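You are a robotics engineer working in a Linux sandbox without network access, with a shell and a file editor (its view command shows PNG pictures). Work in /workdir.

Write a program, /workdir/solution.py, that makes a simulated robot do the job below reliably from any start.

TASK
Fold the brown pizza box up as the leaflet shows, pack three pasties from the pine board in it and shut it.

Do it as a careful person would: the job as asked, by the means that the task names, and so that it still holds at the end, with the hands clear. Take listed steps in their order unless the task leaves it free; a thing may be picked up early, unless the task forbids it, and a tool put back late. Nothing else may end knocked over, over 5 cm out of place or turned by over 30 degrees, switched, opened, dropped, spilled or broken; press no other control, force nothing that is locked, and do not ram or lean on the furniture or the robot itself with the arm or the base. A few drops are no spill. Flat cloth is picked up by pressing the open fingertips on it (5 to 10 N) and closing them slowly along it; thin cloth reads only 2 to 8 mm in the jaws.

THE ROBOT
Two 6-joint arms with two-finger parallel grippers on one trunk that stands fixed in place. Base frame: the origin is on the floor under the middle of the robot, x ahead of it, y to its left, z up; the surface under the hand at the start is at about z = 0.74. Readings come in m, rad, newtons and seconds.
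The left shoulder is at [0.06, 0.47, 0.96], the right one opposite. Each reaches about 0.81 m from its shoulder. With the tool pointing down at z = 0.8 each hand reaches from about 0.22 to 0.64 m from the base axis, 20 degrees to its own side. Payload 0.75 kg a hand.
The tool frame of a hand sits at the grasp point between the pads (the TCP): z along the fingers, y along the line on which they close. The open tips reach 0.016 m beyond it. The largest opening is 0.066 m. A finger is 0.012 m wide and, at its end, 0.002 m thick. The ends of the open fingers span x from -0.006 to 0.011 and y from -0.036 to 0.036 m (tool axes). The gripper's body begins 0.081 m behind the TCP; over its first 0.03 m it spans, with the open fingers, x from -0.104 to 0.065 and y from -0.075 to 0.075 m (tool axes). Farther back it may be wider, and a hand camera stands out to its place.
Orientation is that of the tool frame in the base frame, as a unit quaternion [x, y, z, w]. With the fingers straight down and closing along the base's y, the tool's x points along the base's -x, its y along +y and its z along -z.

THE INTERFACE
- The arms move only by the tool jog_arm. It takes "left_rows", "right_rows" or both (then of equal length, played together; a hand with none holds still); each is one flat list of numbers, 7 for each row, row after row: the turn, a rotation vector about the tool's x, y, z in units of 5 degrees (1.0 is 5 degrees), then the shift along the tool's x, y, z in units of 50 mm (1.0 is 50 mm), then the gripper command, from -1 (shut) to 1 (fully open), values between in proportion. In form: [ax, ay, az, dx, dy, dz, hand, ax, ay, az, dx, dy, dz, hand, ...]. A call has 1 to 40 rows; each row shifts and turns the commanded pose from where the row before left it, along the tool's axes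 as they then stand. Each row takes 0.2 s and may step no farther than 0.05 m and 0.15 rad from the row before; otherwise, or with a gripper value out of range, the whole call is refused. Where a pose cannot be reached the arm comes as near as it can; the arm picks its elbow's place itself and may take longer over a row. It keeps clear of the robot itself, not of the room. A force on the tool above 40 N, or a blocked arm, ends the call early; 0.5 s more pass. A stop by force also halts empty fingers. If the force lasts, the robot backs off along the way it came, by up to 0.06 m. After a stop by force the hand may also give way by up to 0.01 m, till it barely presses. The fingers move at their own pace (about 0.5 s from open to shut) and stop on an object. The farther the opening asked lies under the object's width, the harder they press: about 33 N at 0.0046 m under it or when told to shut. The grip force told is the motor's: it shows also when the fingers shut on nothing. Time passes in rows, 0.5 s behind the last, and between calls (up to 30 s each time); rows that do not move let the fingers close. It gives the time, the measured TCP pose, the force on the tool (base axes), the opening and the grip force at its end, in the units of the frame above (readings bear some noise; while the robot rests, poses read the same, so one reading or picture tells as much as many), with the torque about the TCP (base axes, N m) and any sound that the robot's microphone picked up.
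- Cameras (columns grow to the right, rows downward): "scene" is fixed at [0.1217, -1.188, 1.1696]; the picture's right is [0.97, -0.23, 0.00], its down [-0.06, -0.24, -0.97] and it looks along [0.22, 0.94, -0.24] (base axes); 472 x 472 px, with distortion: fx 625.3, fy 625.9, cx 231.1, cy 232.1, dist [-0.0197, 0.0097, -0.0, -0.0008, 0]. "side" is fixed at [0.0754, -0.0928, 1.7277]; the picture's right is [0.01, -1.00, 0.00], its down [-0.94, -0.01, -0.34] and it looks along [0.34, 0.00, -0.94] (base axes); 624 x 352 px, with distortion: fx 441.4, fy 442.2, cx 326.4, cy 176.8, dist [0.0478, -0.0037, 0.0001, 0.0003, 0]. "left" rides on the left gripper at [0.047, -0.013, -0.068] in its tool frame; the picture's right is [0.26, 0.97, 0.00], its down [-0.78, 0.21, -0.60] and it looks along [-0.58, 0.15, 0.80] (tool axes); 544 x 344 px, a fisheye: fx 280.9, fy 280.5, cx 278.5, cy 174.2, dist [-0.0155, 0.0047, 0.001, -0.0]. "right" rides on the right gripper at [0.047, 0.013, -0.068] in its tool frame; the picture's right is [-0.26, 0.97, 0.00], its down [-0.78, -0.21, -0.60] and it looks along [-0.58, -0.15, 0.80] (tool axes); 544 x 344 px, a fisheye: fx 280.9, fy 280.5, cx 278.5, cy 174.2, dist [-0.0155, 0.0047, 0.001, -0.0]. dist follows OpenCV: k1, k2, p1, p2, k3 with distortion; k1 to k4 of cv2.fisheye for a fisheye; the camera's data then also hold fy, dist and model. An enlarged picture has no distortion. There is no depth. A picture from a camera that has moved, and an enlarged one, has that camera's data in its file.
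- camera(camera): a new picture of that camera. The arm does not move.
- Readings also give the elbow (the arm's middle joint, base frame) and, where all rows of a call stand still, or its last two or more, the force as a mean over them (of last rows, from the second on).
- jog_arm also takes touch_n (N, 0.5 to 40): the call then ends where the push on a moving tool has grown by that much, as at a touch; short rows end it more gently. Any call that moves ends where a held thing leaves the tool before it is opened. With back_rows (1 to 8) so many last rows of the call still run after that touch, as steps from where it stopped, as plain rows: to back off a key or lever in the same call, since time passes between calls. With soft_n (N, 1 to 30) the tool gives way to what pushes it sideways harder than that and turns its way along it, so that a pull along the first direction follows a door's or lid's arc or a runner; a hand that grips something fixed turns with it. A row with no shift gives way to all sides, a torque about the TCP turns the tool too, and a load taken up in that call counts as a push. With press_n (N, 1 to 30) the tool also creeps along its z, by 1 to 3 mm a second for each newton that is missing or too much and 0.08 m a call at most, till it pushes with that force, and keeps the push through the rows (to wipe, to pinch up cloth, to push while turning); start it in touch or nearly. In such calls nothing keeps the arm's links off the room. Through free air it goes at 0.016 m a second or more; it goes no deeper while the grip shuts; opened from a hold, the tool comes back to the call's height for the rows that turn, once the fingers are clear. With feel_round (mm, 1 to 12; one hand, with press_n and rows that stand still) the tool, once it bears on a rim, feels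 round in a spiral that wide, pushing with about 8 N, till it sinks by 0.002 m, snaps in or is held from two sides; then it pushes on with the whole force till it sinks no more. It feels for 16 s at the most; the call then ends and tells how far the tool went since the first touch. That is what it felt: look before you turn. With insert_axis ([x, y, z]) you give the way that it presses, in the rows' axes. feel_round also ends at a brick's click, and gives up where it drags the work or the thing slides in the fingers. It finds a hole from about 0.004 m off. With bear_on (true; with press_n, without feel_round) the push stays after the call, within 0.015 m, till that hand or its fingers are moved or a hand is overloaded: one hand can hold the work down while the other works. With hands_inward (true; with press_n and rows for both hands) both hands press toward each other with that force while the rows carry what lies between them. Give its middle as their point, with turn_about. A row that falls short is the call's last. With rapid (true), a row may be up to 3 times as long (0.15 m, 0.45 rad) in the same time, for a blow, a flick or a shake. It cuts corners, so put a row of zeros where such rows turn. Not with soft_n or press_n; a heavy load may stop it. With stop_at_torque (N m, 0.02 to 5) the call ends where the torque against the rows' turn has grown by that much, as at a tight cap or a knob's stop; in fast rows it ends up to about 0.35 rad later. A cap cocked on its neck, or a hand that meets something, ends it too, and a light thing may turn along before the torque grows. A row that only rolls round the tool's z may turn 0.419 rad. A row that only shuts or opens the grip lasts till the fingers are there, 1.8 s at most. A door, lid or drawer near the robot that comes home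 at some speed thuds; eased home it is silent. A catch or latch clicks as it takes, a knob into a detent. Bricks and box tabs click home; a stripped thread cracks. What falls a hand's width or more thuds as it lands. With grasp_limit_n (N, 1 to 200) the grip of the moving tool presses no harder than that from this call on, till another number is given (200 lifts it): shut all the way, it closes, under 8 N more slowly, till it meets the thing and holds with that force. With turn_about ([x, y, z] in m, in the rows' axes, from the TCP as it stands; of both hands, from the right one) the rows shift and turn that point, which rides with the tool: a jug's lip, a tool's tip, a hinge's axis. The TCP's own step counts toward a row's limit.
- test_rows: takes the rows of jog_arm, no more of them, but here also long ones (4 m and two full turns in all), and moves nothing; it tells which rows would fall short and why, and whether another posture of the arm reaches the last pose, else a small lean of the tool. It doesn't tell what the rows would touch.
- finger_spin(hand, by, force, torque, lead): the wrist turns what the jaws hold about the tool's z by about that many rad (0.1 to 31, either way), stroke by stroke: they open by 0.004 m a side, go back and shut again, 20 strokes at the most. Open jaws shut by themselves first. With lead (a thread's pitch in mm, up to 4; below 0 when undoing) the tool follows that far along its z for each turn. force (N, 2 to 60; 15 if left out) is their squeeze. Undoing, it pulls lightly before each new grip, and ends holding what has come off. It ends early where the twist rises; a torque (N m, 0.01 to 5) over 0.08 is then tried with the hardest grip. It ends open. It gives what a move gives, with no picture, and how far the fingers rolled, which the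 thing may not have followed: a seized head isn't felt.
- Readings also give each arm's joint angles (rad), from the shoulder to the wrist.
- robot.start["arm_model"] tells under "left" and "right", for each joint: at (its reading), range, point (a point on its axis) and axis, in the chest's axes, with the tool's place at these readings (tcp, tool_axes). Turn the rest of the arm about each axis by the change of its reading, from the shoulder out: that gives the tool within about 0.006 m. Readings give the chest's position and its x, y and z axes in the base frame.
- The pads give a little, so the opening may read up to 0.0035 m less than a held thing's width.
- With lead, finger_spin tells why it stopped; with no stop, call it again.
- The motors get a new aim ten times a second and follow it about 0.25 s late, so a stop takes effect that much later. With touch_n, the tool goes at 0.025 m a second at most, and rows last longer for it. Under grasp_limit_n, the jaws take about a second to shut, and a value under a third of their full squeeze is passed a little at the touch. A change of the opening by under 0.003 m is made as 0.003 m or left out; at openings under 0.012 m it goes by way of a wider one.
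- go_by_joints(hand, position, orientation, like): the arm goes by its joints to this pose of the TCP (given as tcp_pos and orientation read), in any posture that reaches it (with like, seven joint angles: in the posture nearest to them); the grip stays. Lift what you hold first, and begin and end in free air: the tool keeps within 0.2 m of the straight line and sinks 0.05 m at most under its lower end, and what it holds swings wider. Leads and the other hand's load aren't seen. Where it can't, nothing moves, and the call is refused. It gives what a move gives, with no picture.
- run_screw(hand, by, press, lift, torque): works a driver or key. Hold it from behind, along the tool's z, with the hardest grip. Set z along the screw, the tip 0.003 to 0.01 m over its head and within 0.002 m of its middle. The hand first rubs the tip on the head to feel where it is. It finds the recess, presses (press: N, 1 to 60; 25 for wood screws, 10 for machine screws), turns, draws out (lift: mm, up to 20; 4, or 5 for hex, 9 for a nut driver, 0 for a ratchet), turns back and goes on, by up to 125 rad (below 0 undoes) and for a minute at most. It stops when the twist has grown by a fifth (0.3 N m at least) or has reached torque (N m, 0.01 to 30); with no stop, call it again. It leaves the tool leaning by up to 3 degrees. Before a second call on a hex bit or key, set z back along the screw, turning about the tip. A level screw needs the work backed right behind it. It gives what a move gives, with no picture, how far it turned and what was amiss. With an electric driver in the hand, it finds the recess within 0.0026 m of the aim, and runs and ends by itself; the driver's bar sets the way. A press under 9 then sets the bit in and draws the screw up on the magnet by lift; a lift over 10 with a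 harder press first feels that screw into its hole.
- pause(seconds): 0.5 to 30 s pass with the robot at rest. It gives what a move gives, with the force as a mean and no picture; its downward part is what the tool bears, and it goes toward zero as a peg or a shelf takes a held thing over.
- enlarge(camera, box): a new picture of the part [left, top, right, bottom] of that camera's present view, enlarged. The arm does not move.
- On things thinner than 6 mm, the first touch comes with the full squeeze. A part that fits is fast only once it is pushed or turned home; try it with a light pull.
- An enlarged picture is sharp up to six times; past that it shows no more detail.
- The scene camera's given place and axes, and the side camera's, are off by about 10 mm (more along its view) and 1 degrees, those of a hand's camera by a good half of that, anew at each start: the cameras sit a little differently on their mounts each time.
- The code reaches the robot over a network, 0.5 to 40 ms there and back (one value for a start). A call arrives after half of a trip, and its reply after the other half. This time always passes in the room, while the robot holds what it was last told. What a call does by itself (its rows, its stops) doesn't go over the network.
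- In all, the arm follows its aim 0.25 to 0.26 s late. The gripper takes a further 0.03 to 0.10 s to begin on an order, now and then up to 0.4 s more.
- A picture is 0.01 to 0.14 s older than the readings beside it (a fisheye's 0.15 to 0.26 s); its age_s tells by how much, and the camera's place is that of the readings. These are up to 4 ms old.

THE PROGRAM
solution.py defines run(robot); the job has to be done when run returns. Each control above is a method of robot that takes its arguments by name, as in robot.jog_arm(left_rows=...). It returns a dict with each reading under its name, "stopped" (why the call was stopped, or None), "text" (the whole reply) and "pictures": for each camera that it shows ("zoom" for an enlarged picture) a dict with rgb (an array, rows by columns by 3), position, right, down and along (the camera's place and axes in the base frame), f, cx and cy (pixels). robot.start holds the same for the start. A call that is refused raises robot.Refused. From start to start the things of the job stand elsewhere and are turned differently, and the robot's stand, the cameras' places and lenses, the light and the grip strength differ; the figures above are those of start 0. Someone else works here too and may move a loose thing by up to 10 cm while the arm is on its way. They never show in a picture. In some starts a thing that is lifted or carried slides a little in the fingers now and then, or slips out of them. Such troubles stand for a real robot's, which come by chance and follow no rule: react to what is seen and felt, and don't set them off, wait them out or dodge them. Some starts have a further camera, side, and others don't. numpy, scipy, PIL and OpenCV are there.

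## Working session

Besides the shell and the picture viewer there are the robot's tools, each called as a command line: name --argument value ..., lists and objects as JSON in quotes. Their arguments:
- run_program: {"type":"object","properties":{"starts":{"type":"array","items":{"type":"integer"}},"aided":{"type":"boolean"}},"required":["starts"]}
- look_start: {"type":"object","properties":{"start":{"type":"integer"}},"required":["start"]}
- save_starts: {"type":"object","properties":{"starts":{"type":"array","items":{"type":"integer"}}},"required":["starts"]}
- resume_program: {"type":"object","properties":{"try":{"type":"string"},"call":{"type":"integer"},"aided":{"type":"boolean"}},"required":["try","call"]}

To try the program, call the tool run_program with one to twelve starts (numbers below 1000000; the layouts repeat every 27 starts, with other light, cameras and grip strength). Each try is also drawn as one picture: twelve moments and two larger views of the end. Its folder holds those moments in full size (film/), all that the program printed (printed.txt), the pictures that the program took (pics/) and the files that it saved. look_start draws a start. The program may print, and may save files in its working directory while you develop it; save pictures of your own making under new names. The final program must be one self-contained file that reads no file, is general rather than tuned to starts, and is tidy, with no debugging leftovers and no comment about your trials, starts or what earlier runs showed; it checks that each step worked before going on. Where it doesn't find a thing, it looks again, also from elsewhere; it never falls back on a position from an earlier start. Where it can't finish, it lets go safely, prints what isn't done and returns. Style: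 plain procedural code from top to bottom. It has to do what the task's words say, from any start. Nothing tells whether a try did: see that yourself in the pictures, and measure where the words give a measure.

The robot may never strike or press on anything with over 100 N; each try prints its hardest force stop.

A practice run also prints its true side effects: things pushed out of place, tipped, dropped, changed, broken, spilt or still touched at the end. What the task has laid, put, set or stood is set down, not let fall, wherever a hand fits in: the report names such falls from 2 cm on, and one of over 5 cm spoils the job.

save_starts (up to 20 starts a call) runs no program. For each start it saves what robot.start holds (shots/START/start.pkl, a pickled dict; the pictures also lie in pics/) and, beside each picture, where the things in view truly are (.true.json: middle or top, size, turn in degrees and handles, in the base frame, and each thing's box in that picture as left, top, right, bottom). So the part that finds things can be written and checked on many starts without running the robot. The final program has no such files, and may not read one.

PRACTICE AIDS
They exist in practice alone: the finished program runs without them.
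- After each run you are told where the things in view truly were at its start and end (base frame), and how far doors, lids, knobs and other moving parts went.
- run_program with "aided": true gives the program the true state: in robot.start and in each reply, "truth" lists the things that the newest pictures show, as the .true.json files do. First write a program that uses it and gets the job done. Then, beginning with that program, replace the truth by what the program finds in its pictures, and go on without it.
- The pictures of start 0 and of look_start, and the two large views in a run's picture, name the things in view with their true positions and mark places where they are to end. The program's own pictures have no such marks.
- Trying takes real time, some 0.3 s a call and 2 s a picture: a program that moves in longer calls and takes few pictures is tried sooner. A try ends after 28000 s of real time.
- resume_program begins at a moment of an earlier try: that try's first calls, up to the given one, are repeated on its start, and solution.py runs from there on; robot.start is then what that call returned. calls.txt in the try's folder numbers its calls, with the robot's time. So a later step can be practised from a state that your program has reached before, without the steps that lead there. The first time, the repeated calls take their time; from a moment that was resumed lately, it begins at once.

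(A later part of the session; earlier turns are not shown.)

View /workdir/t.png

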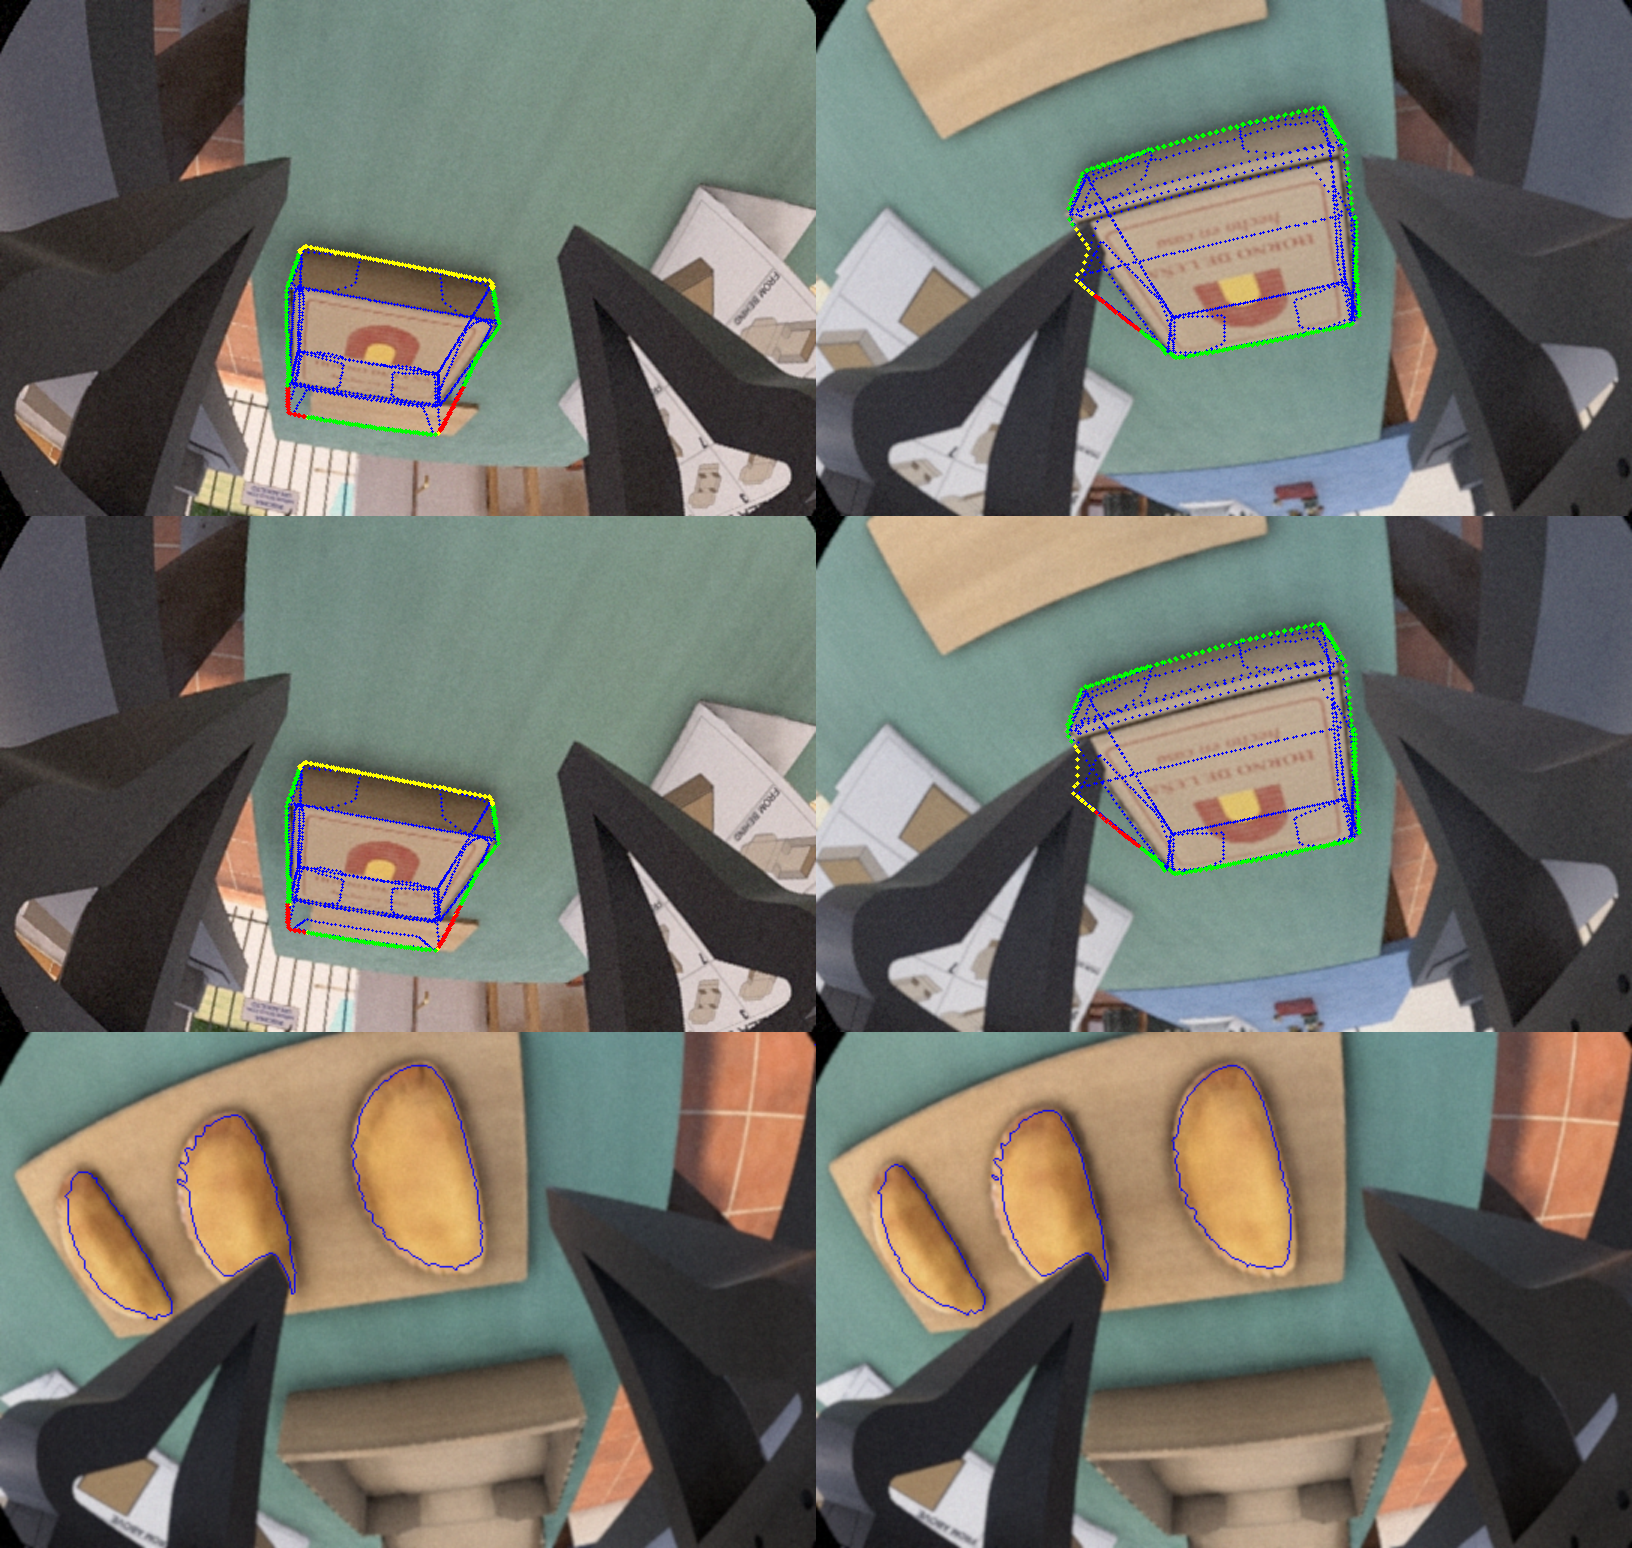

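```bash
cd /workdir; ls; ls src dev runs | head -150; wc -l src/*.py
```

```text
dev
leaf.png
m_scene0.png
m_scene1.png
m_scene2.png
m_side0.png
m_side1.png
m_side2.png
pics
runs
shots
solution.py
src
start0
summ.py
t.png
tops0.png
tops1.png
dev:
__pycache__
cal1.py
cal12.pkl
cal2.py
cal8.pkl
cam.py
crop.py
f1.py
f2.py
geo.py
h.py
kin.py
lg.py
mont.py
mosaic.py
off.py
p.py
reach.py
src_054
sysid.py
sysid2.py
sysid3.py
t1.py
t2.py
t3.py
t4.py
tops.py
true_poses.npy
v.py
vis.py
w.py
x.py

runs:
003_start7
004_start8
005_start8
006_start8
007_start8
008_start8
009_start8
010_start8
011_start12
011_start8
012_start8
013_start8
014_start8
015_start8
016_start8
017_start8
018_start8
019_start8
020_start8
021_start8
022_start8
023_start8
024_start8
025_start12
025_start8
026_start9
027_start9
028_start9
029_start9
030_start9
031_start9
032_start9
033_start9
034_start9
035_start9
036_start9
037_start9
038_start9
039_start9
040_start9
041_start9
042_start3
043_start3
044_start3
045_start3
046_start3
047_start3
048_start3
049_start3
050_start3
051_start3
052_start3
053_start3
054_start3
055_start3
056_start3
057_start3
058_start3
059_start0
059_start1
059_start2
059_start4

src:
a_base.py
b_arms.py
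c_sight.py
d_start.py
e_walls.py
f_front.py
g_lid.py
i_pack.py
k_shut.py
m_run.py
  167 src/a_base.py
  219 src/b_arms.py
  246 src/c_sight.py
   60 src/d_start.py
  178 src/e_walls.py
   80 src/f_front.py
  134 src/g_lid.py
  100 src/i_pack.py
   76 src/k_shut.py
   26 src/m_run.py
 1286 total
```

```bash
cd /workdir; cat src/a_base.py src/b_arms.py
```

```text
"""Folds the pizza box as the leaflet shows, packs three pasties in it and shuts it.

Lengths are in mm and angles in degrees unless a name says otherwise. The box frame has its origin on the table
under the middle of the box's bottom, u across the box (away from the robot), v toward the lid and z up.
"""
import re

import cv2
import numpy as np
from scipy import ndimage
from scipy.spatial.transform import Rotation

HANDS = ('left', 'right')
SIDE = {'left': 1, 'right': -1}
TABLE = 740.0
OPEN = 66.0
DOWN = np.diag([-1.0, 1.0, -1.0])

NOW = {}      # the robot and its latest readings
ARM = {}      # each arm's model
AIM = {}      # what each hand was last told
EST = {}      # estimate of the arms' errors and of the box, with its covariance


class Trouble(Exception):
    """A step did not go as it should."""


def turn(axis, angle):
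    x, y, z = axis
    k = np.array([[0, -z, y], [z, 0, -x], [-y, x, 0]], float)
    a = np.radians(angle)
    return np.eye(3) + np.sin(a) * k + (1 - np.cos(a)) * k @ k


def rx(angle):
    return turn((1, 0, 0), angle)


def ry(angle):
    return turn((0, 1, 0), angle)


def rz(angle):
    return turn((0, 0, 1), angle)


def to_rotvec(matrix):
    return Rotation.from_matrix(matrix).as_rotvec()


def from_rotvec(vector):
    return Rotation.from_rotvec(vector).as_matrix()


def squared_up(matrix):
    u, _, vt = np.linalg.svd(np.array(matrix, float))
    return u @ vt


def cosd(angle):
    return np.cos(np.radians(angle))


def sind(angle):
    return np.sin(np.radians(angle))


# ---------------------------------------------------------------- the blank

def mirrored(points):
    return [(-u, v) for u, v in points]


def symmetric(points):
    return points + mirrored(points)[::-1]


def blank():
    """Panels of the flat blank: name -> (parent, point on the crease, axis of the crease, outline)."""
    panels = {
        'bottom': (None, None, None, symmetric([(91.5, -96.5), (91.5, 96.5)])),
        'front': ('bottom', (0, -96.5), (-1, 0), symmetric([(92, -144.5), (92, -96.5)])),
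        'rim': ('front', (0, -144.5), (-1, 0), symmetric([(87.5, -151.4), (87.5, -144.5)])),
        'inner': ('rim', (0, -151.4), (-1, 0), symmetric(
            [(33, -196.5), (35, -199.5), (66, -199.5), (68, -196.5), (85.5, -196.5), (87.5, -151.4)])),
        'back': ('bottom', (0, 96.5), (1, 0), symmetric([(90, 96.5), (90, 144.8)])),
        'lid': ('back', (0, 144.8), (1, 0), symmetric([(87, 144.8), (87, 328)])),
        'flap': ('lid', (0, 328), (1, 0), symmetric([(81, 328), (71, 368)])),
    }
    wall = [(91.5, -93.2), (139.5, -93.2), (139.5, 93.2), (91.5, 93.2)]
    front_ear = [(94.5, -93.2), (94.5, -153.5), (128, -153.5), (138, -133.5), (138, -93.2)]
    back_ear = [(94.5, 93.2), (94.5, 149), (128, 149), (138, 129), (138, 93.2)]
    wing = [(87, 152.5), (95, 154), (102, 158.5), (110, 165.5), (117, 175), (123, 185), (127.5, 196),
            (127.5, 305), (87, 320)]
    for s, name, side in ((-1, 'near', mirrored), (1, 'far', list)):
        panels[name] = ('bottom', (s * 91.5, 0), (0, -s), side(wall))
        panels[name + ' front ear'] = (name, (0, -93.2), (-1, 0), side(front_ear))
        panels[name + ' back ear'] = (name, (0, 93.2), (1, 0), side(back_ear))
        panels[name + ' wing'] = ('lid', (s * 87, 0), (0, -s), side(wing))
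    return panels


def along_outlines(step, offset):
    """Points on all panels' outlines, with their directions and their panels' numbers."""
    points, directions, owners = [], [], []
    for i, panel in enumerate(PANELS.values()):
        corners = np.array(panel[3], float)
        for a, b in zip(corners, np.roll(corners, -1, 0)):
            length = np.linalg.norm(b - a)
            n = max(1, round(length / step))
            for t in (np.arange(n) + offset) / n:
                points.append([*(a + t * (b - a)), 0])
                directions.append([*((b - a) / length), 0])
                owners.append(i)
    return np.array(points), np.array(directions), np.array(owners)


PANELS = blank()
NAMES = list(PANELS)
CARD = 3.0
EDGE_POINTS, EDGE_DIRECTIONS, EDGE_OWNERS = along_outlines(5, 0.5)
RING_POINTS, _, RING_OWNERS = along_outlines(8, 0)

# Where things stand in the estimate: for each arm its joints' offsets (rad), its foot's shift and its camera's
# shift and turn (rad); the box's place and yaw; the creases' angles; what is left over in a single picture.
SLOT = {'left': 0, 'right': 15, 'x': 30, 'y': 31, 'yaw': 32, **{n: 32 + i for i, n in enumerate(NAMES) if i}}
SPARE = 32 + len(NAMES)


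def known(name):
    return EST['x'][SLOT[name]]


def expect(name, value=None, spread=0.0):
    """Says what one of the box's figures should now be, and how unsure that is."""
    i = SLOT[name]
    if value is None:
        EST['P'][i, i] += spread ** 2
    else:
        EST['x'][i] = value
        EST['P'][i, :] = EST['P'][:, i] = 0
        EST['P'][i, i] = spread ** 2 + 1e-4


def box_frame(x=None):
    x = EST['x'] if x is None else x
    return rz(x[SLOT['yaw']]), np.array([x[SLOT['x']], x[SLOT['y']], TABLE])


def panel_frames(x):
    """For each panel the turn and shift that take the flat blank's points to the base frame."""
    frames = {'bottom': box_frame(x)}
    for name in NAMES[1:]:
        parent, point, axis, _ = PANELS[name]
        fold, pivot = turn((*axis, 0), x[SLOT[name]]), np.array([*point, CARD / 2])
        r, t = frames[parent]
        frames[name] = (r @ fold, r @ (pivot - fold @ pivot) + t)
    return frames


def placed(frames, points, owners):
    r = np.array([f[0] for f in frames.values()])[owners]
    t = np.array([f[1] for f in frames.values()])[owners]
    return np.einsum('nij,nj->ni', r, points) + t


# ---------------------------------------------------------------- the arms

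JOINTS = [0, 1, 3, 4, 5, 6]
STIFFNESS = np.array([50, 265, 227, 20, 50, 10.0])       # N m / rad


def forward(hand, q):
    """The tool's place and turn at these joint angles, the Jacobian and the joints' places."""
    arm = ARM[hand]
    r, t, axes, points = np.eye(3), np.zeros(3), [], []
    for axis, point, angle in zip(arm['axes'], arm['points'], q - arm['at']):
        axes.append(r @ axis)
        points.append(r @ point + t)
        step = turn(axis, np.degrees(angle))
        r, t = r @ step, t + r @ (point - step @ point)
    p, axes, points = r @ arm['p'] + t, np.array(axes), np.array(points)
    return p, r @ arm['R'], np.vstack([np.cross(axes, p - points).T, axes.T]), points


def inverse(hand, p, r, q):
    """Joint angles near q for this pose, and whether they reach it."""
    scale = np.repeat([1e-3, 1], 3)
    for _ in range(60):
        p0, r0, jacobian, _ = forward(hand, q)
        error = np.r_[p - p0, to_rotvec(r @ r0.T)] * scale
        if np.abs(error).max() < 1e-6:
            break
        j = jacobian * scale[:, None]
        step = np.linalg.solve(j.T @ j + 1e-6 * np.eye(6), j.T @ error)
        q = q + step * min(1, 0.3 / np.abs(step).max())
    low, high = ARM[hand]['range'].T
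    return q, np.abs(error).max() < 1e-4 and (q > low).all() and (q < high).all()


def read_pose(hand):
    reading = NOW['reading']
    return 1000 * np.array(reading[hand + '_tcp_pos']), Rotation.from_quat(reading[hand + '_orientation']).as_matrix()


def read_joints(hand):
    return inverse(hand, *read_pose(hand), np.array(NOW['reading'][hand + '_joint angles'])[JOINTS])[0]


def opening(hand):
    return 1000 * NOW['reading'][hand + '_width']


def true_pose(hand, q, x=None):
    """Where the tool is when the motors read q."""
    errors = (EST['x'] if x is None else x)[SLOT[hand]:]
    p, r, jacobian, _ = forward(hand, q + errors[:6])
    return p + errors[6:9], r, jacobian


def joints_for(hand, p, r, near):
    """What the motors must read for the tool to be at this pose, and whether they can."""
    errors = EST['x'][SLOT[hand]:]
    q, reached = inverse(hand, p - errors[6:9], r, near + errors[:6])
    return q - errors[:6], reached


def lead(hand, q, heading, force):
    """How far the soft joints' command has to lead against friction, weight and the force to be exerted."""
    _, _, jacobian, points = forward(hand, q)
    arm = np.hypot(*(points[4] - points[1])[:2]) / 1000 - 0.45
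    forearm = np.hypot(*(points[4] - points[2])[:2]) / 1000 - 0.25
    friction = np.array([1.8, 13 + 26 * arm, 6.5 + 10 * forearm, 2.5, 2.5, 2.5])
    weight = np.array([0, -19 - 50 * arm, -7 - 40 * forearm, 0, 0, 0])
    return (heading * friction + weight + jacobian[:3].T @ force / STIFFNESS) / 1000


def begin(robot):
    NOW.update(robot=robot, reading=robot.start, clicks=0)
    arm_spread = np.r_[np.radians([0.8, 0.5, 0.8, 2.5, 2.5, 2.5]), [3] * 3, [6] * 3, np.radians([0.5] * 3)]
    spread = np.r_[arm_spread, arm_spread, np.full(SPARE + 6 - 30, 0.01)]
    EST.update(x=np.zeros(SPARE + 6), P=np.diag(spread ** 2))
    chest = 1000 * np.array(robot.start['chest position'])
    for hand in HANDS:
        model = robot.start['arm_model'][hand]
        axes = np.array(model['axis'])[JOINTS]
        ARM[hand] = dict(at=np.array(model['at'])[JOINTS], range=np.array(model['range'])[JOINTS],
                         axes=axes / np.linalg.norm(axes, axis=1)[:, None],
                         points=1000 * np.array(model['point'])[JOINTS] + chest,
                         p=1000 * np.array(model['tcp']) + chest, R=squared_up(np.array(model['tool_axes']).T))
        p, q, still = read_pose(hand)[0], read_joints(hand), np.zeros(6)
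        bias = inverse(hand, p, DOWN, q)[0] - q - lead(hand, q, still, np.zeros(3))
        AIM[hand] = dict(q=q, w=OPEN, F=np.zeros(3), heading=still, bias=bias, sent=(p, DOWN))


def aimed(hand):
    """The waypoint that a hand was last sent to."""
    p, r, _ = true_pose(hand, AIM[hand]['q'])
    return dict(p=p, R=r, w=AIM[hand]['w'], F=AIM[hand]['F'])


def plan(paths, speed, spin):
    """Each hand's aims, row by row, through its waypoints; the hands pass their waypoints together."""
    aims = {hand: [AIM[hand]] for hand in paths}
    start = {hand: aimed(hand) for hand in paths}
    for i in range(max(map(len, paths.values()))):
        end = {hand: {**start[hand], 'rows': 1, **path[min(i, len(path) - 1)]} for hand, path in paths.items()}
        swing = {hand: to_rotvec(start[hand]['R'].T @ end[hand]['R']) for hand in paths}
        n = int(np.ceil(max(max(np.linalg.norm(end[h]['p'] - start[h]['p']) / speed, end[h]['rows'],
                                np.degrees(np.linalg.norm(swing[h])) / spin) for h in paths) - 1e-6))
        for t in np.arange(1, n + 1) / n:
            for hand in paths:
                a, b, last = start[hand], end[hand], aims[hand][-1]
                p, w, force = [a[k] + t * (np.asarray(b[k]) - a[k]) for k in 'pwF']
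                q, reached = joints_for(hand, p, a['R'] @ from_rotvec(t * swing[hand]), last['q'])
                if not reached:
                    raise Trouble(f'the {hand} hand cannot reach {np.round(p)}')
                heading = np.clip(last['heading'] + (q - last['q']) / 0.001, -1, 1)
                sent = forward(hand, q + lead(hand, q, heading, force) + last['bias'])[:2]
                aims[hand].append(dict(last, q=q, w=w, F=force, heading=heading, sent=sent, leg=i))
        start = end
    return aims


def as_rows(aims):
    """Rows for jog_arm, each with the aim that it leaves; too long a step is split."""
    rows = {hand: [] for hand in aims}
    for i in range(1, len(next(iter(aims.values())))):
        steps = {h: (a[i]['sent'][0] - a[i - 1]['sent'][0], to_rotvec(a[i - 1]['sent'][1].T @ a[i]['sent'][1]))
                 for h, a in aims.items()}
        n = int(max(max(np.linalg.norm(shift) / 49, np.linalg.norm(swing) / 0.148) for shift, swing in steps.values())) + 1
        for hand, (shift, swing) in steps.items():
            (p, r), aim = aims[hand][i - 1]['sent'], aims[hand][i]
            for _ in range(n):
                row = [*np.degrees(swing / n) / 5, *r.T @ shift / n / 50, np.clip(2 * aim['w'] / OPEN - 1, -1, 1)]
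                p, r = p + shift / n, r @ from_rotvec(swing / n)
                rows[hand].append(([float(v) for v in row], dict(aim, sent=(p, r))))
    return rows


def move(speed=30, spin=7, wait=0, trim=False, carrying=False, **args):
    """Moves the hands through their waypoints (left=[...], right=[...]) at speed mm and spin degrees a row.

    wait adds rows at rest; trim, for free air only, learns what is left of the arms' lag. Card that slides from
    between the fingers stops the robot; unless something is being carried, the move then goes on.
    """
    paths = {hand: args.pop(hand) for hand in HANDS if hand in args}
    resting = {hand: [aimed(hand)] for hand in HANDS if hand not in paths}
    rows = as_rows(plan(paths, speed, spin))
    for hand_rows in rows.values():
        row, aim = hand_rows[-1]
        hand_rows += [([0.0] * 6 + row[6:], aim)] * wait
    for first in range(0, len(next(iter(rows.values()))), 40):
        parts = {hand: hand_rows[first:first + 40] for hand, hand_rows in rows.items()}
        reply = NOW['robot'].jog_arm(**{h + '_rows': [v for row, _ in part for v in row] for h, part in parts.items()}, **args)
        NOW.update(reading=reply, clicks=NOW['clicks'] + sum(line.count('click') for line in reply['text'].split('\n') if 'heard' in line))
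        stop = reply['stopped'] or ('out of reach' in reply['text'] and 'a pose was out of reach')
        row = re.search(r'stopped in row (\d+)', stop or '')
        for hand, part in parts.items():
            AIM[hand] = part[min(int(row[1]), len(part)) - 1 if row else -1][1]
        if stop:
            for hand in HANDS if reply['stopped'] else parts:
                AIM[hand] = dict(AIM[hand], q=read_joints(hand), F=np.zeros(3), sent=read_pose(hand))
            if carrying or 'left the tool' not in stop:
                raise Trouble(stop)
            rest = {hand: path[min(AIM[hand]['leg'], len(path) - 1):] for hand, path in paths.items()}
            return move(speed, spin, wait, trim, **rest, **resting, **args)
    for hand in paths if trim else ():
        AIM[hand] = dict(AIM[hand], bias=AIM[hand]['bias'] + AIM[hand]['q'] - read_joints(hand))


def withdraw():
    """Lets go, draws each hand back along its fingers and lifts it, as far as that can be done."""
    for hand in HANDS:
        loose = dict(aimed(hand), w=min(OPEN, opening(hand) + 16), F=np.zeros(3), rows=3)
        back = loose['p'] - 50 * loose['R'][:, 2]
        for place in (loose['p'], back, np.r_[back[:2], max(back[2], TABLE + 130)]):
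            try:
                move(**{hand: [dict(loose, p=place)]}, speed=15, grasp_limit_n=200)
            except Trouble as trouble:
                print(f'Withdrawing: {trouble}')


def attempt(step, *args):
    """Runs a step and tells whether it ran through; if not, the hands withdraw so that it can be tried again."""
    try:
        step(*args)
    except Trouble as trouble:
        print(f'{step.__name__}: {trouble}')
        withdraw()
        return False
    return True


def tip_offset(width, finger):
    return np.array([2.5, finger * width / 2, 16])


def at(point, r, width, finger=0, force=(0, 0, 0), rows=1, frame=None):
    """A waypoint: fingertip -1 or 1 (0: their middle) at a point of the box frame, pushing with a force."""
    axes, origin = frame or box_frame()
    return dict(p=origin + axes @ (point - r @ tip_offset(width, finger)), R=axes @ r, w=width,
                F=axes @ np.array(force, float), rows=rows)


def tip(hand, finger=0):
    """Where a fingertip is, in the box frame."""
    p, r, _ = true_pose(hand, read_joints(hand))
    axes, origin = box_frame()
    return axes.T @ (p + r @ tip_offset(opening(hand), finger) - origin)


def across(hand, tilt=0, lean=20):
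    """The tool's turn with the jaws across the box, leaning toward +u by tilt and toward its own arm by lean."""
    return ry(tilt) @ rx(-SIDE[hand] * lean) @ rz(-SIDE[hand] * 90) @ DOWN


def lengthwise(hand, tilt=0, lean=20):
    """The same with the jaws along the box."""
    return ry(tilt) @ rx(-SIDE[hand] * lean) @ DOWN


ROOM = (np.eye(3), np.array([0, 0, TABLE]))
```

```bash
cd /workdir; cat src/c_sight.py
```

```text
# ---------------------------------------------------------------- seeing

# Outline of a fingertip in the hand's picture (tool x, distance from the pad, tool z), for the finger on the
# camera's side and for the other one.
FINGERTIPS = np.array([[[-11.6, 2.3, -9], [-2.7, 0, 16.4], [7.7, 0, 16.4], [12.4, 12.1, -9]],
                       [[-11.1, 2.2, -9], [-2.7, 0, 15.6], [7.7, 0, 15.6], [12.3, 11.9, -9]]])


def snapshot(hand):
    """A picture of a hand's camera, with the joints' readings and the camera's nominal mount."""
    picture = dict(NOW['robot'].camera(camera=hand)['pictures'][hand])
    p, r = read_pose(hand)
    axes = squared_up(np.array([picture['right'], picture['down'], picture['along']]).T)
    place = 1000 * np.array(picture['position'])
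    if 'mount' not in ARM[hand]:
        ARM[hand]['mount'] = (r.T @ axes, r.T @ (place - p))
    mount_axes, mount_place = ARM[hand]['mount']
    r = axes @ mount_axes.T
    picture.update(hand=hand, q=inverse(hand, place - r @ mount_place, r, read_joints(hand))[0], width=opening(hand))
    image = cv2.GaussianBlur(picture['rgb'].astype(np.float32), (0, 0), 0.7) + 4
    red, green, blue = np.moveaxis(image, -1, 0)
    colour = np.dstack([np.log(red / green), np.log(green / blue), np.log(green)])
    if 'table' not in ARM[hand]:
        ARM[hand]['table'] = np.median(colour[(colour[..., 0] < -0.08) & (colour[..., 1] > -0.04) & (green > 70)], 0)
    warm, yellow, light = np.moveaxis(colour - ARM[hand]['table'], -1, 0)
    picture['table'] = ramp(-warm, -0.14, -0.08) * ramp(yellow, -0.16, -0.1) * ramp(light, -1.1, -0.9)
    picture['card'] = ramp(warm, 0.13, 0.19) * ramp(-warm, -0.6, -0.52) * ramp(yellow, -0.05, 0.01) * ramp(light, -1.05, -0.85)
    picture['pasty'] = ramp(yellow, 0.34, 0.4) * ramp(warm, 0.3, 0.4) * ramp(-warm, -0.85, -0.75) * ramp(light, -1.2, -1)
    picture['warmth'] = red - np.exp(ARM[hand]['table'][0]) * green
    picture['grey'] = image.mean(2)
    return picture


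def ramp(value, low, high):
    return np.clip((value - low) / (high - low), 0, 1)


def sample(image, pixels):
    return ndimage.map_coordinates(image, [pixels[..., 1], pixels[..., 0]], order=1)


def mount(hand, x):
    axes, place = ARM[hand]['mount']
    errors = x[SLOT[hand]:]
    return from_rotvec(errors[12:15]) @ axes, place + errors[9:12]


def viewpoint(picture, x):
    """The camera's axes and place, and how its shift and turn depend on the estimate."""
    hand = picture['hand']
    p, r, jacobian = true_pose(hand, picture['q'], x)
    axes, place = mount(hand, x)
    slope, i = np.zeros((6, len(x))), SLOT[hand]
    slope[:, i:i + 6] = jacobian
    slope[:3, i:i + 6] += np.cross(jacobian[3:].T, r @ place).T
    slope[:3, i + 6:i + 9], slope[:3, i + 9:i + 12], slope[3:, i + 12:i + 15] = np.eye(3), r, r
    slope[:, SPARE:] = np.eye(6)
    return (from_rotvec(x[SPARE + 3:]) @ r @ axes, p + r @ place + x[SPARE:SPARE + 3]), slope


def project(picture, view, points):
    local = (points - view[1]) @ view[0]
    radius = np.hypot(local[..., 0], local[..., 1])
    angle = np.arctan2(radius, local[..., 2])
    bent = angle * np.polyval([*picture['dist'][3::-1], 1], np.minimum(angle, 1.5) ** 2)
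    return local[..., :2] * (bent / np.maximum(radius, 1e-6))[..., None] * [picture['f'], picture['fy']] \
        + [picture['cx'], picture['cy']]


def normals_of(picture, view, points, directions):
    """Unit normals of edges in the picture."""
    d = project(picture, view, points + 0.1 * directions) - project(picture, view, points)
    return np.c_[d[:, 1], -d[:, 0]] / np.maximum(np.linalg.norm(d, axis=1), 1e-9)[:, None]


def pull(picture, view, points, normals):
    """How many pixels each point moves along its normal for a mm along x, y and z."""
    pixels = project(picture, view, points)
    return np.stack([((project(picture, view, points + 0.1 * e) - pixels) * normals).sum(1) * 10 for e in np.eye(3)], 1)


def peak(values):
    """Place of each row's largest value, to a fraction of a step."""
    i, j = np.arange(len(values)), np.clip(np.argmax(values, 1), 1, values.shape[1] - 2)
    before, here, after = values[i, j - 1], values[i, j], values[i, j + 1]
    return j + np.clip(0.5 * (before - after) / np.minimum(before - 2 * here + after, -1e-3), -1, 1), here


def improve(x, errors, slope, scale):
    """One robust step of the estimate toward zero errors; gives the new estimate and its covariance."""
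    weights = 1 / (1 + (errors / scale) ** 2) / (2 * scale) ** 2
    gain = np.eye(len(x)) + EST['P'] @ slope.T @ (slope * weights[:, None])
    covariance = np.linalg.solve(gain, EST['P'])
    return EST['x'] + covariance @ slope.T @ (weights * (slope @ (x - EST['x']) - errors)), (covariance + covariance.T) / 2


def fit_mount(picture):
    """Finds where the camera sits on its hand from the fingertips in its picture."""
    hand = picture['hand']
    points, directions, middles = [], [], []
    for outline, side in zip(FINGERTIPS, (-SIDE[hand], SIDE[hand])):
        corners = (outline + [0, picture['width'] / 2, 0]) * [1, side, 1]
        for a, b in zip(corners, corners[1:]):
            for t in np.linspace(0.12, 0.88, 8):
                points.append(a + t * (b - a))
                directions.append((b - a) / np.linalg.norm(b - a))
                middles.append(corners.mean(0))
    points, x, i = np.array(points), EST['x'].copy(), SLOT[hand] + 9
    view = mount(hand, x)
    normals = normals_of(picture, view, points, np.array(directions))
    outward = project(picture, view, points) - project(picture, view, np.array(middles))
    normals *= np.sign((outward * normals).sum(1))[:, None]
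    shifts = np.mgrid[-18:19, -18:19, -18:19].reshape(3, -1).T
    pixels, light = project(picture, view, points[::2] - shifts[:, None]), np.log(picture['grey'] + 16)
    contrast = sample(light, pixels + 2.5 * normals[::2]) - sample(light, pixels - 2.5 * normals[::2])
    score = np.minimum(contrast, 0.5).mean(1)
    if score.max() < 0.3:
        return False
    x[i:i + 3] += shifts[np.argmax(score)]
    for reach in (5, 4, 3, 2, 2):
        view = mount(hand, x)
        steps = np.arange(-reach - 0.5, reach + 0.6, 0.5)
        line = sample(picture['grey'], project(picture, view, points)[:, None] + steps[:, None] * normals[:, None])
        where, rise = peak(line[:, 2:] - line[:, :-2])
        g, slope = pull(picture, view, points, normals), np.zeros((len(points), len(x)))
        slope[:, i:i + 6] = -np.c_[g, np.cross(points - view[1], g)]
        x, covariance = improve(x, (reach - where / 2)[rise > 6], slope[rise > 6], reach / 4)
    EST.update(x=x, P=covariance)
    return True


def shadow(picture, view, frames):
    """The pixels that the box should cover."""
    mask = np.zeros(picture['grey'].shape, np.uint8)
    for z in (0, CARD):
        pixels = project(picture, view, placed(frames, RING_POINTS + [0, 0, z], RING_OWNERS))
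        for i in range(len(NAMES)):
            cv2.fillPoly(mask, [np.round(pixels[RING_OWNERS == i] * 8).astype(np.int32)], 1, shift=3)
    return cv2.morphologyEx(mask, cv2.MORPH_CLOSE, np.ones((3, 3), np.uint8)).astype(np.float32)


def silhouette(picture, view, frames):
    """Points of the blank that should stand against the table, with their panels, pixels and outward normals."""
    mask = shadow(picture, view, frames)
    faces = [EDGE_POINTS + [0, 0, z] for z in (0, CARD)]
    low, high = [placed(frames, face, EDGE_OWNERS) for face in faces]
    normals = normals_of(picture, view, high, placed(frames, faces[1] + EDGE_DIRECTIONS, EDGE_OWNERS) - high)
    a, b = project(picture, view, low), project(picture, view, high)
    half = np.abs(((a - b) * normals).sum(1))[:, None] / 2
    covered = [np.max([sample(mask, (a + b) / 2 + s * normals * (half + d)) for d in (2, 4)], 0) for s in (1, -1)]
    normals *= np.where(covered[0] < covered[1], 1, -1)[:, None]
    upper = (((b - a) * normals).sum(1) > 0)[:, None]
    pixels = np.where(upper, b, a)
    keep = (np.min(covered, 0) < 0.1) & (pixels > 5).all(1) & (pixels < np.array(mask.shape[::-1]) - 6).all(1)
    return np.where(upper, faces[1], faces[0])[keep], EDGE_OWNERS[keep], pixels[keep], normals[keep]


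def card_edges(picture, pixels, normals, reach):
    """How far along each normal the card gives way to the table, and whether it does."""
    steps = np.arange(-reach - 4, reach + 5)
    lines = pixels[:, None] + steps[:, None] * normals[:, None]
    card, table, warmth = [sample(picture[k], lines) for k in ('card', 'table', 'warmth')]
    inside = card[:, 1:-7] + np.maximum(card[:, :-8], card[:, 2:-6])
    plausible = np.minimum(inside, table[:, 6:-2] + table[:, 7:-1]) > 1.2
    drop = warmth[:, 3:-5] - warmth[:, 5:-3]
    where, strength = peak(plausible * drop * np.exp(-0.5 * (steps[4:-4] / reach) ** 2))
    return where - reach, strength > 2.5


def box_slope(picture, x, frames, points, owners, normals):
    """How the edges' pixels move with the estimate."""
    view, camera = viewpoint(picture, x)
    g = pull(picture, view, points, normals)
    slope = -np.c_[g, np.cross(points - view[1], g)] @ camera
    slope[:, SLOT['x']], slope[:, SLOT['y']] = g[:, 0], g[:, 1]
    slope[:, SLOT['yaw']] = np.radians(np.cross(points - frames['bottom'][1], g)[:, 2])
    for i, name in enumerate(NAMES):
        rows = owners == i
        while name != 'bottom':
            parent, point, axis, _ = PANELS[name]
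            r, t = frames[parent]
            arms = points[rows] - r @ [*point, CARD / 2] - t
            slope[rows, SLOT[name]] = np.radians(np.cross(arms, g[rows]) @ r @ [*axis, 0])
            name = parent
    return slope


def fit_box(picture, x, reaches):
    """Fits the estimate to the card's outline; gives it, its covariance and how many edges agree and disagree."""
    for reach in reaches:
        view, frames = viewpoint(picture, x)[0], panel_frames(x)
        flat, owners, pixels, normals = silhouette(picture, view, frames)
        offsets, found = card_edges(picture, pixels, normals, reach)
        goals = (pixels + offsets[:, None] * normals)[found]
        for _ in range(3):
            frames = panel_frames(x)
            points = placed(frames, flat[found], owners[found])
            errors = ((project(picture, viewpoint(picture, x)[0], points) - goals) * normals[found]).sum(1)
            slope = box_slope(picture, x, frames, points, owners[found], normals[found])
            x, covariance = improve(x, errors, slope, max(0.7, reach / 5))
    wrong = (sample(picture['table'], pixels - 4 * normals) > 0.7) | (sample(picture['card'], pixels + 4 * normals) > 0.7)
    return x, covariance, int((np.abs(errors) < 1.5).sum()), int(wrong.sum())


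def guesses(picture, flat_panels, around, yaws):
    """The likeliest place of the box within around mm of where it was thought to be, from a view onto the table."""
    x, cell = EST['x'].copy(), 4
    half = int((around + 420) / cell)
    grid = np.mgrid[-half:half + 1, -half:half + 1].T * cell + x[[SLOT['x'], SLOT['y']]]
    pixels = project(picture, viewpoint(picture, x)[0], np.dstack([grid, np.full(grid.shape[:2], TABLE + CARD)]))
    seen = sample(picture['card'] - picture['table'], pixels).astype(np.float32)
    best = []
    for yaw in yaws:
        inside, size = np.zeros((2, 211, 211), np.uint8), 105
        for i, name in enumerate(NAMES):
            corners = np.array(PANELS[name][3]) @ rz(yaw)[:2, :2].T / cell + size
            cv2.fillPoly(inside[int(name in flat_panels)], [np.round(corners * 8).astype(np.int32)], 1, shift=3)
        rim = cv2.dilate(inside[1], np.ones((11, 11), np.uint8)) > cv2.dilate(inside[0], np.ones((15, 15), np.uint8))
        pattern = np.where(inside[1] > 0, 0.5, -1.0 * rim).astype(np.float32)
        _, score, _, (i, j) = cv2.minMaxLoc(cv2.matchTemplate(seen, pattern, cv2.TM_CCORR))
        best.append((score, *grid[j + size, i + size], yaw))
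    x[SLOT['x']:SLOT['x'] + 3] = max(best)[1:]
    return x


def look(picture, search=None):
    """Updates the estimate from a picture of a hand's camera; gives a score, 0 if the box was not recognised."""
    hand = picture['hand']
    if not ARM[hand].get('mounted'):
        ARM[hand]['mounted'] = fit_mount(picture)
    i, before = SLOT[hand], dict(EST)
    EST.update(x=EST['x'].copy(), P=EST['P'].copy())
    EST['P'][i:i + 9, i:i + 9] += np.diag(np.r_[np.radians([0.03, 0.03, 0.03, 0.1, 0.1, 0.1]), [0.3] * 3] ** 2)
    EST['x'][SPARE:], EST['P'][SPARE:], EST['P'][:, SPARE:] = 0, 0, 0
    EST['P'][SPARE:, SPARE:] = np.diag(np.r_[[0.5] * 3, np.radians([0.12] * 3)] ** 2)
    if search:
        around, yaws = search
        x = guesses(picture, [n for n in NAMES if n == 'bottom' or abs(known(n)) < 20], around, yaws)
        for name, spread in (('x', 30), ('y', 30), ('yaw', 8)):
            expect(name, x[SLOT[name]], spread)
    x, covariance, agree, disagree = fit_box(picture, EST['x'], (40, 30, 20, 12, 8, 5, 3, 3))
    recognised = agree >= 40 and disagree < 0.5 * agree
    EST.update(dict(x=x, P=covariance) if recognised else before)
    return recognised * (agree - 2 * disagree)
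```

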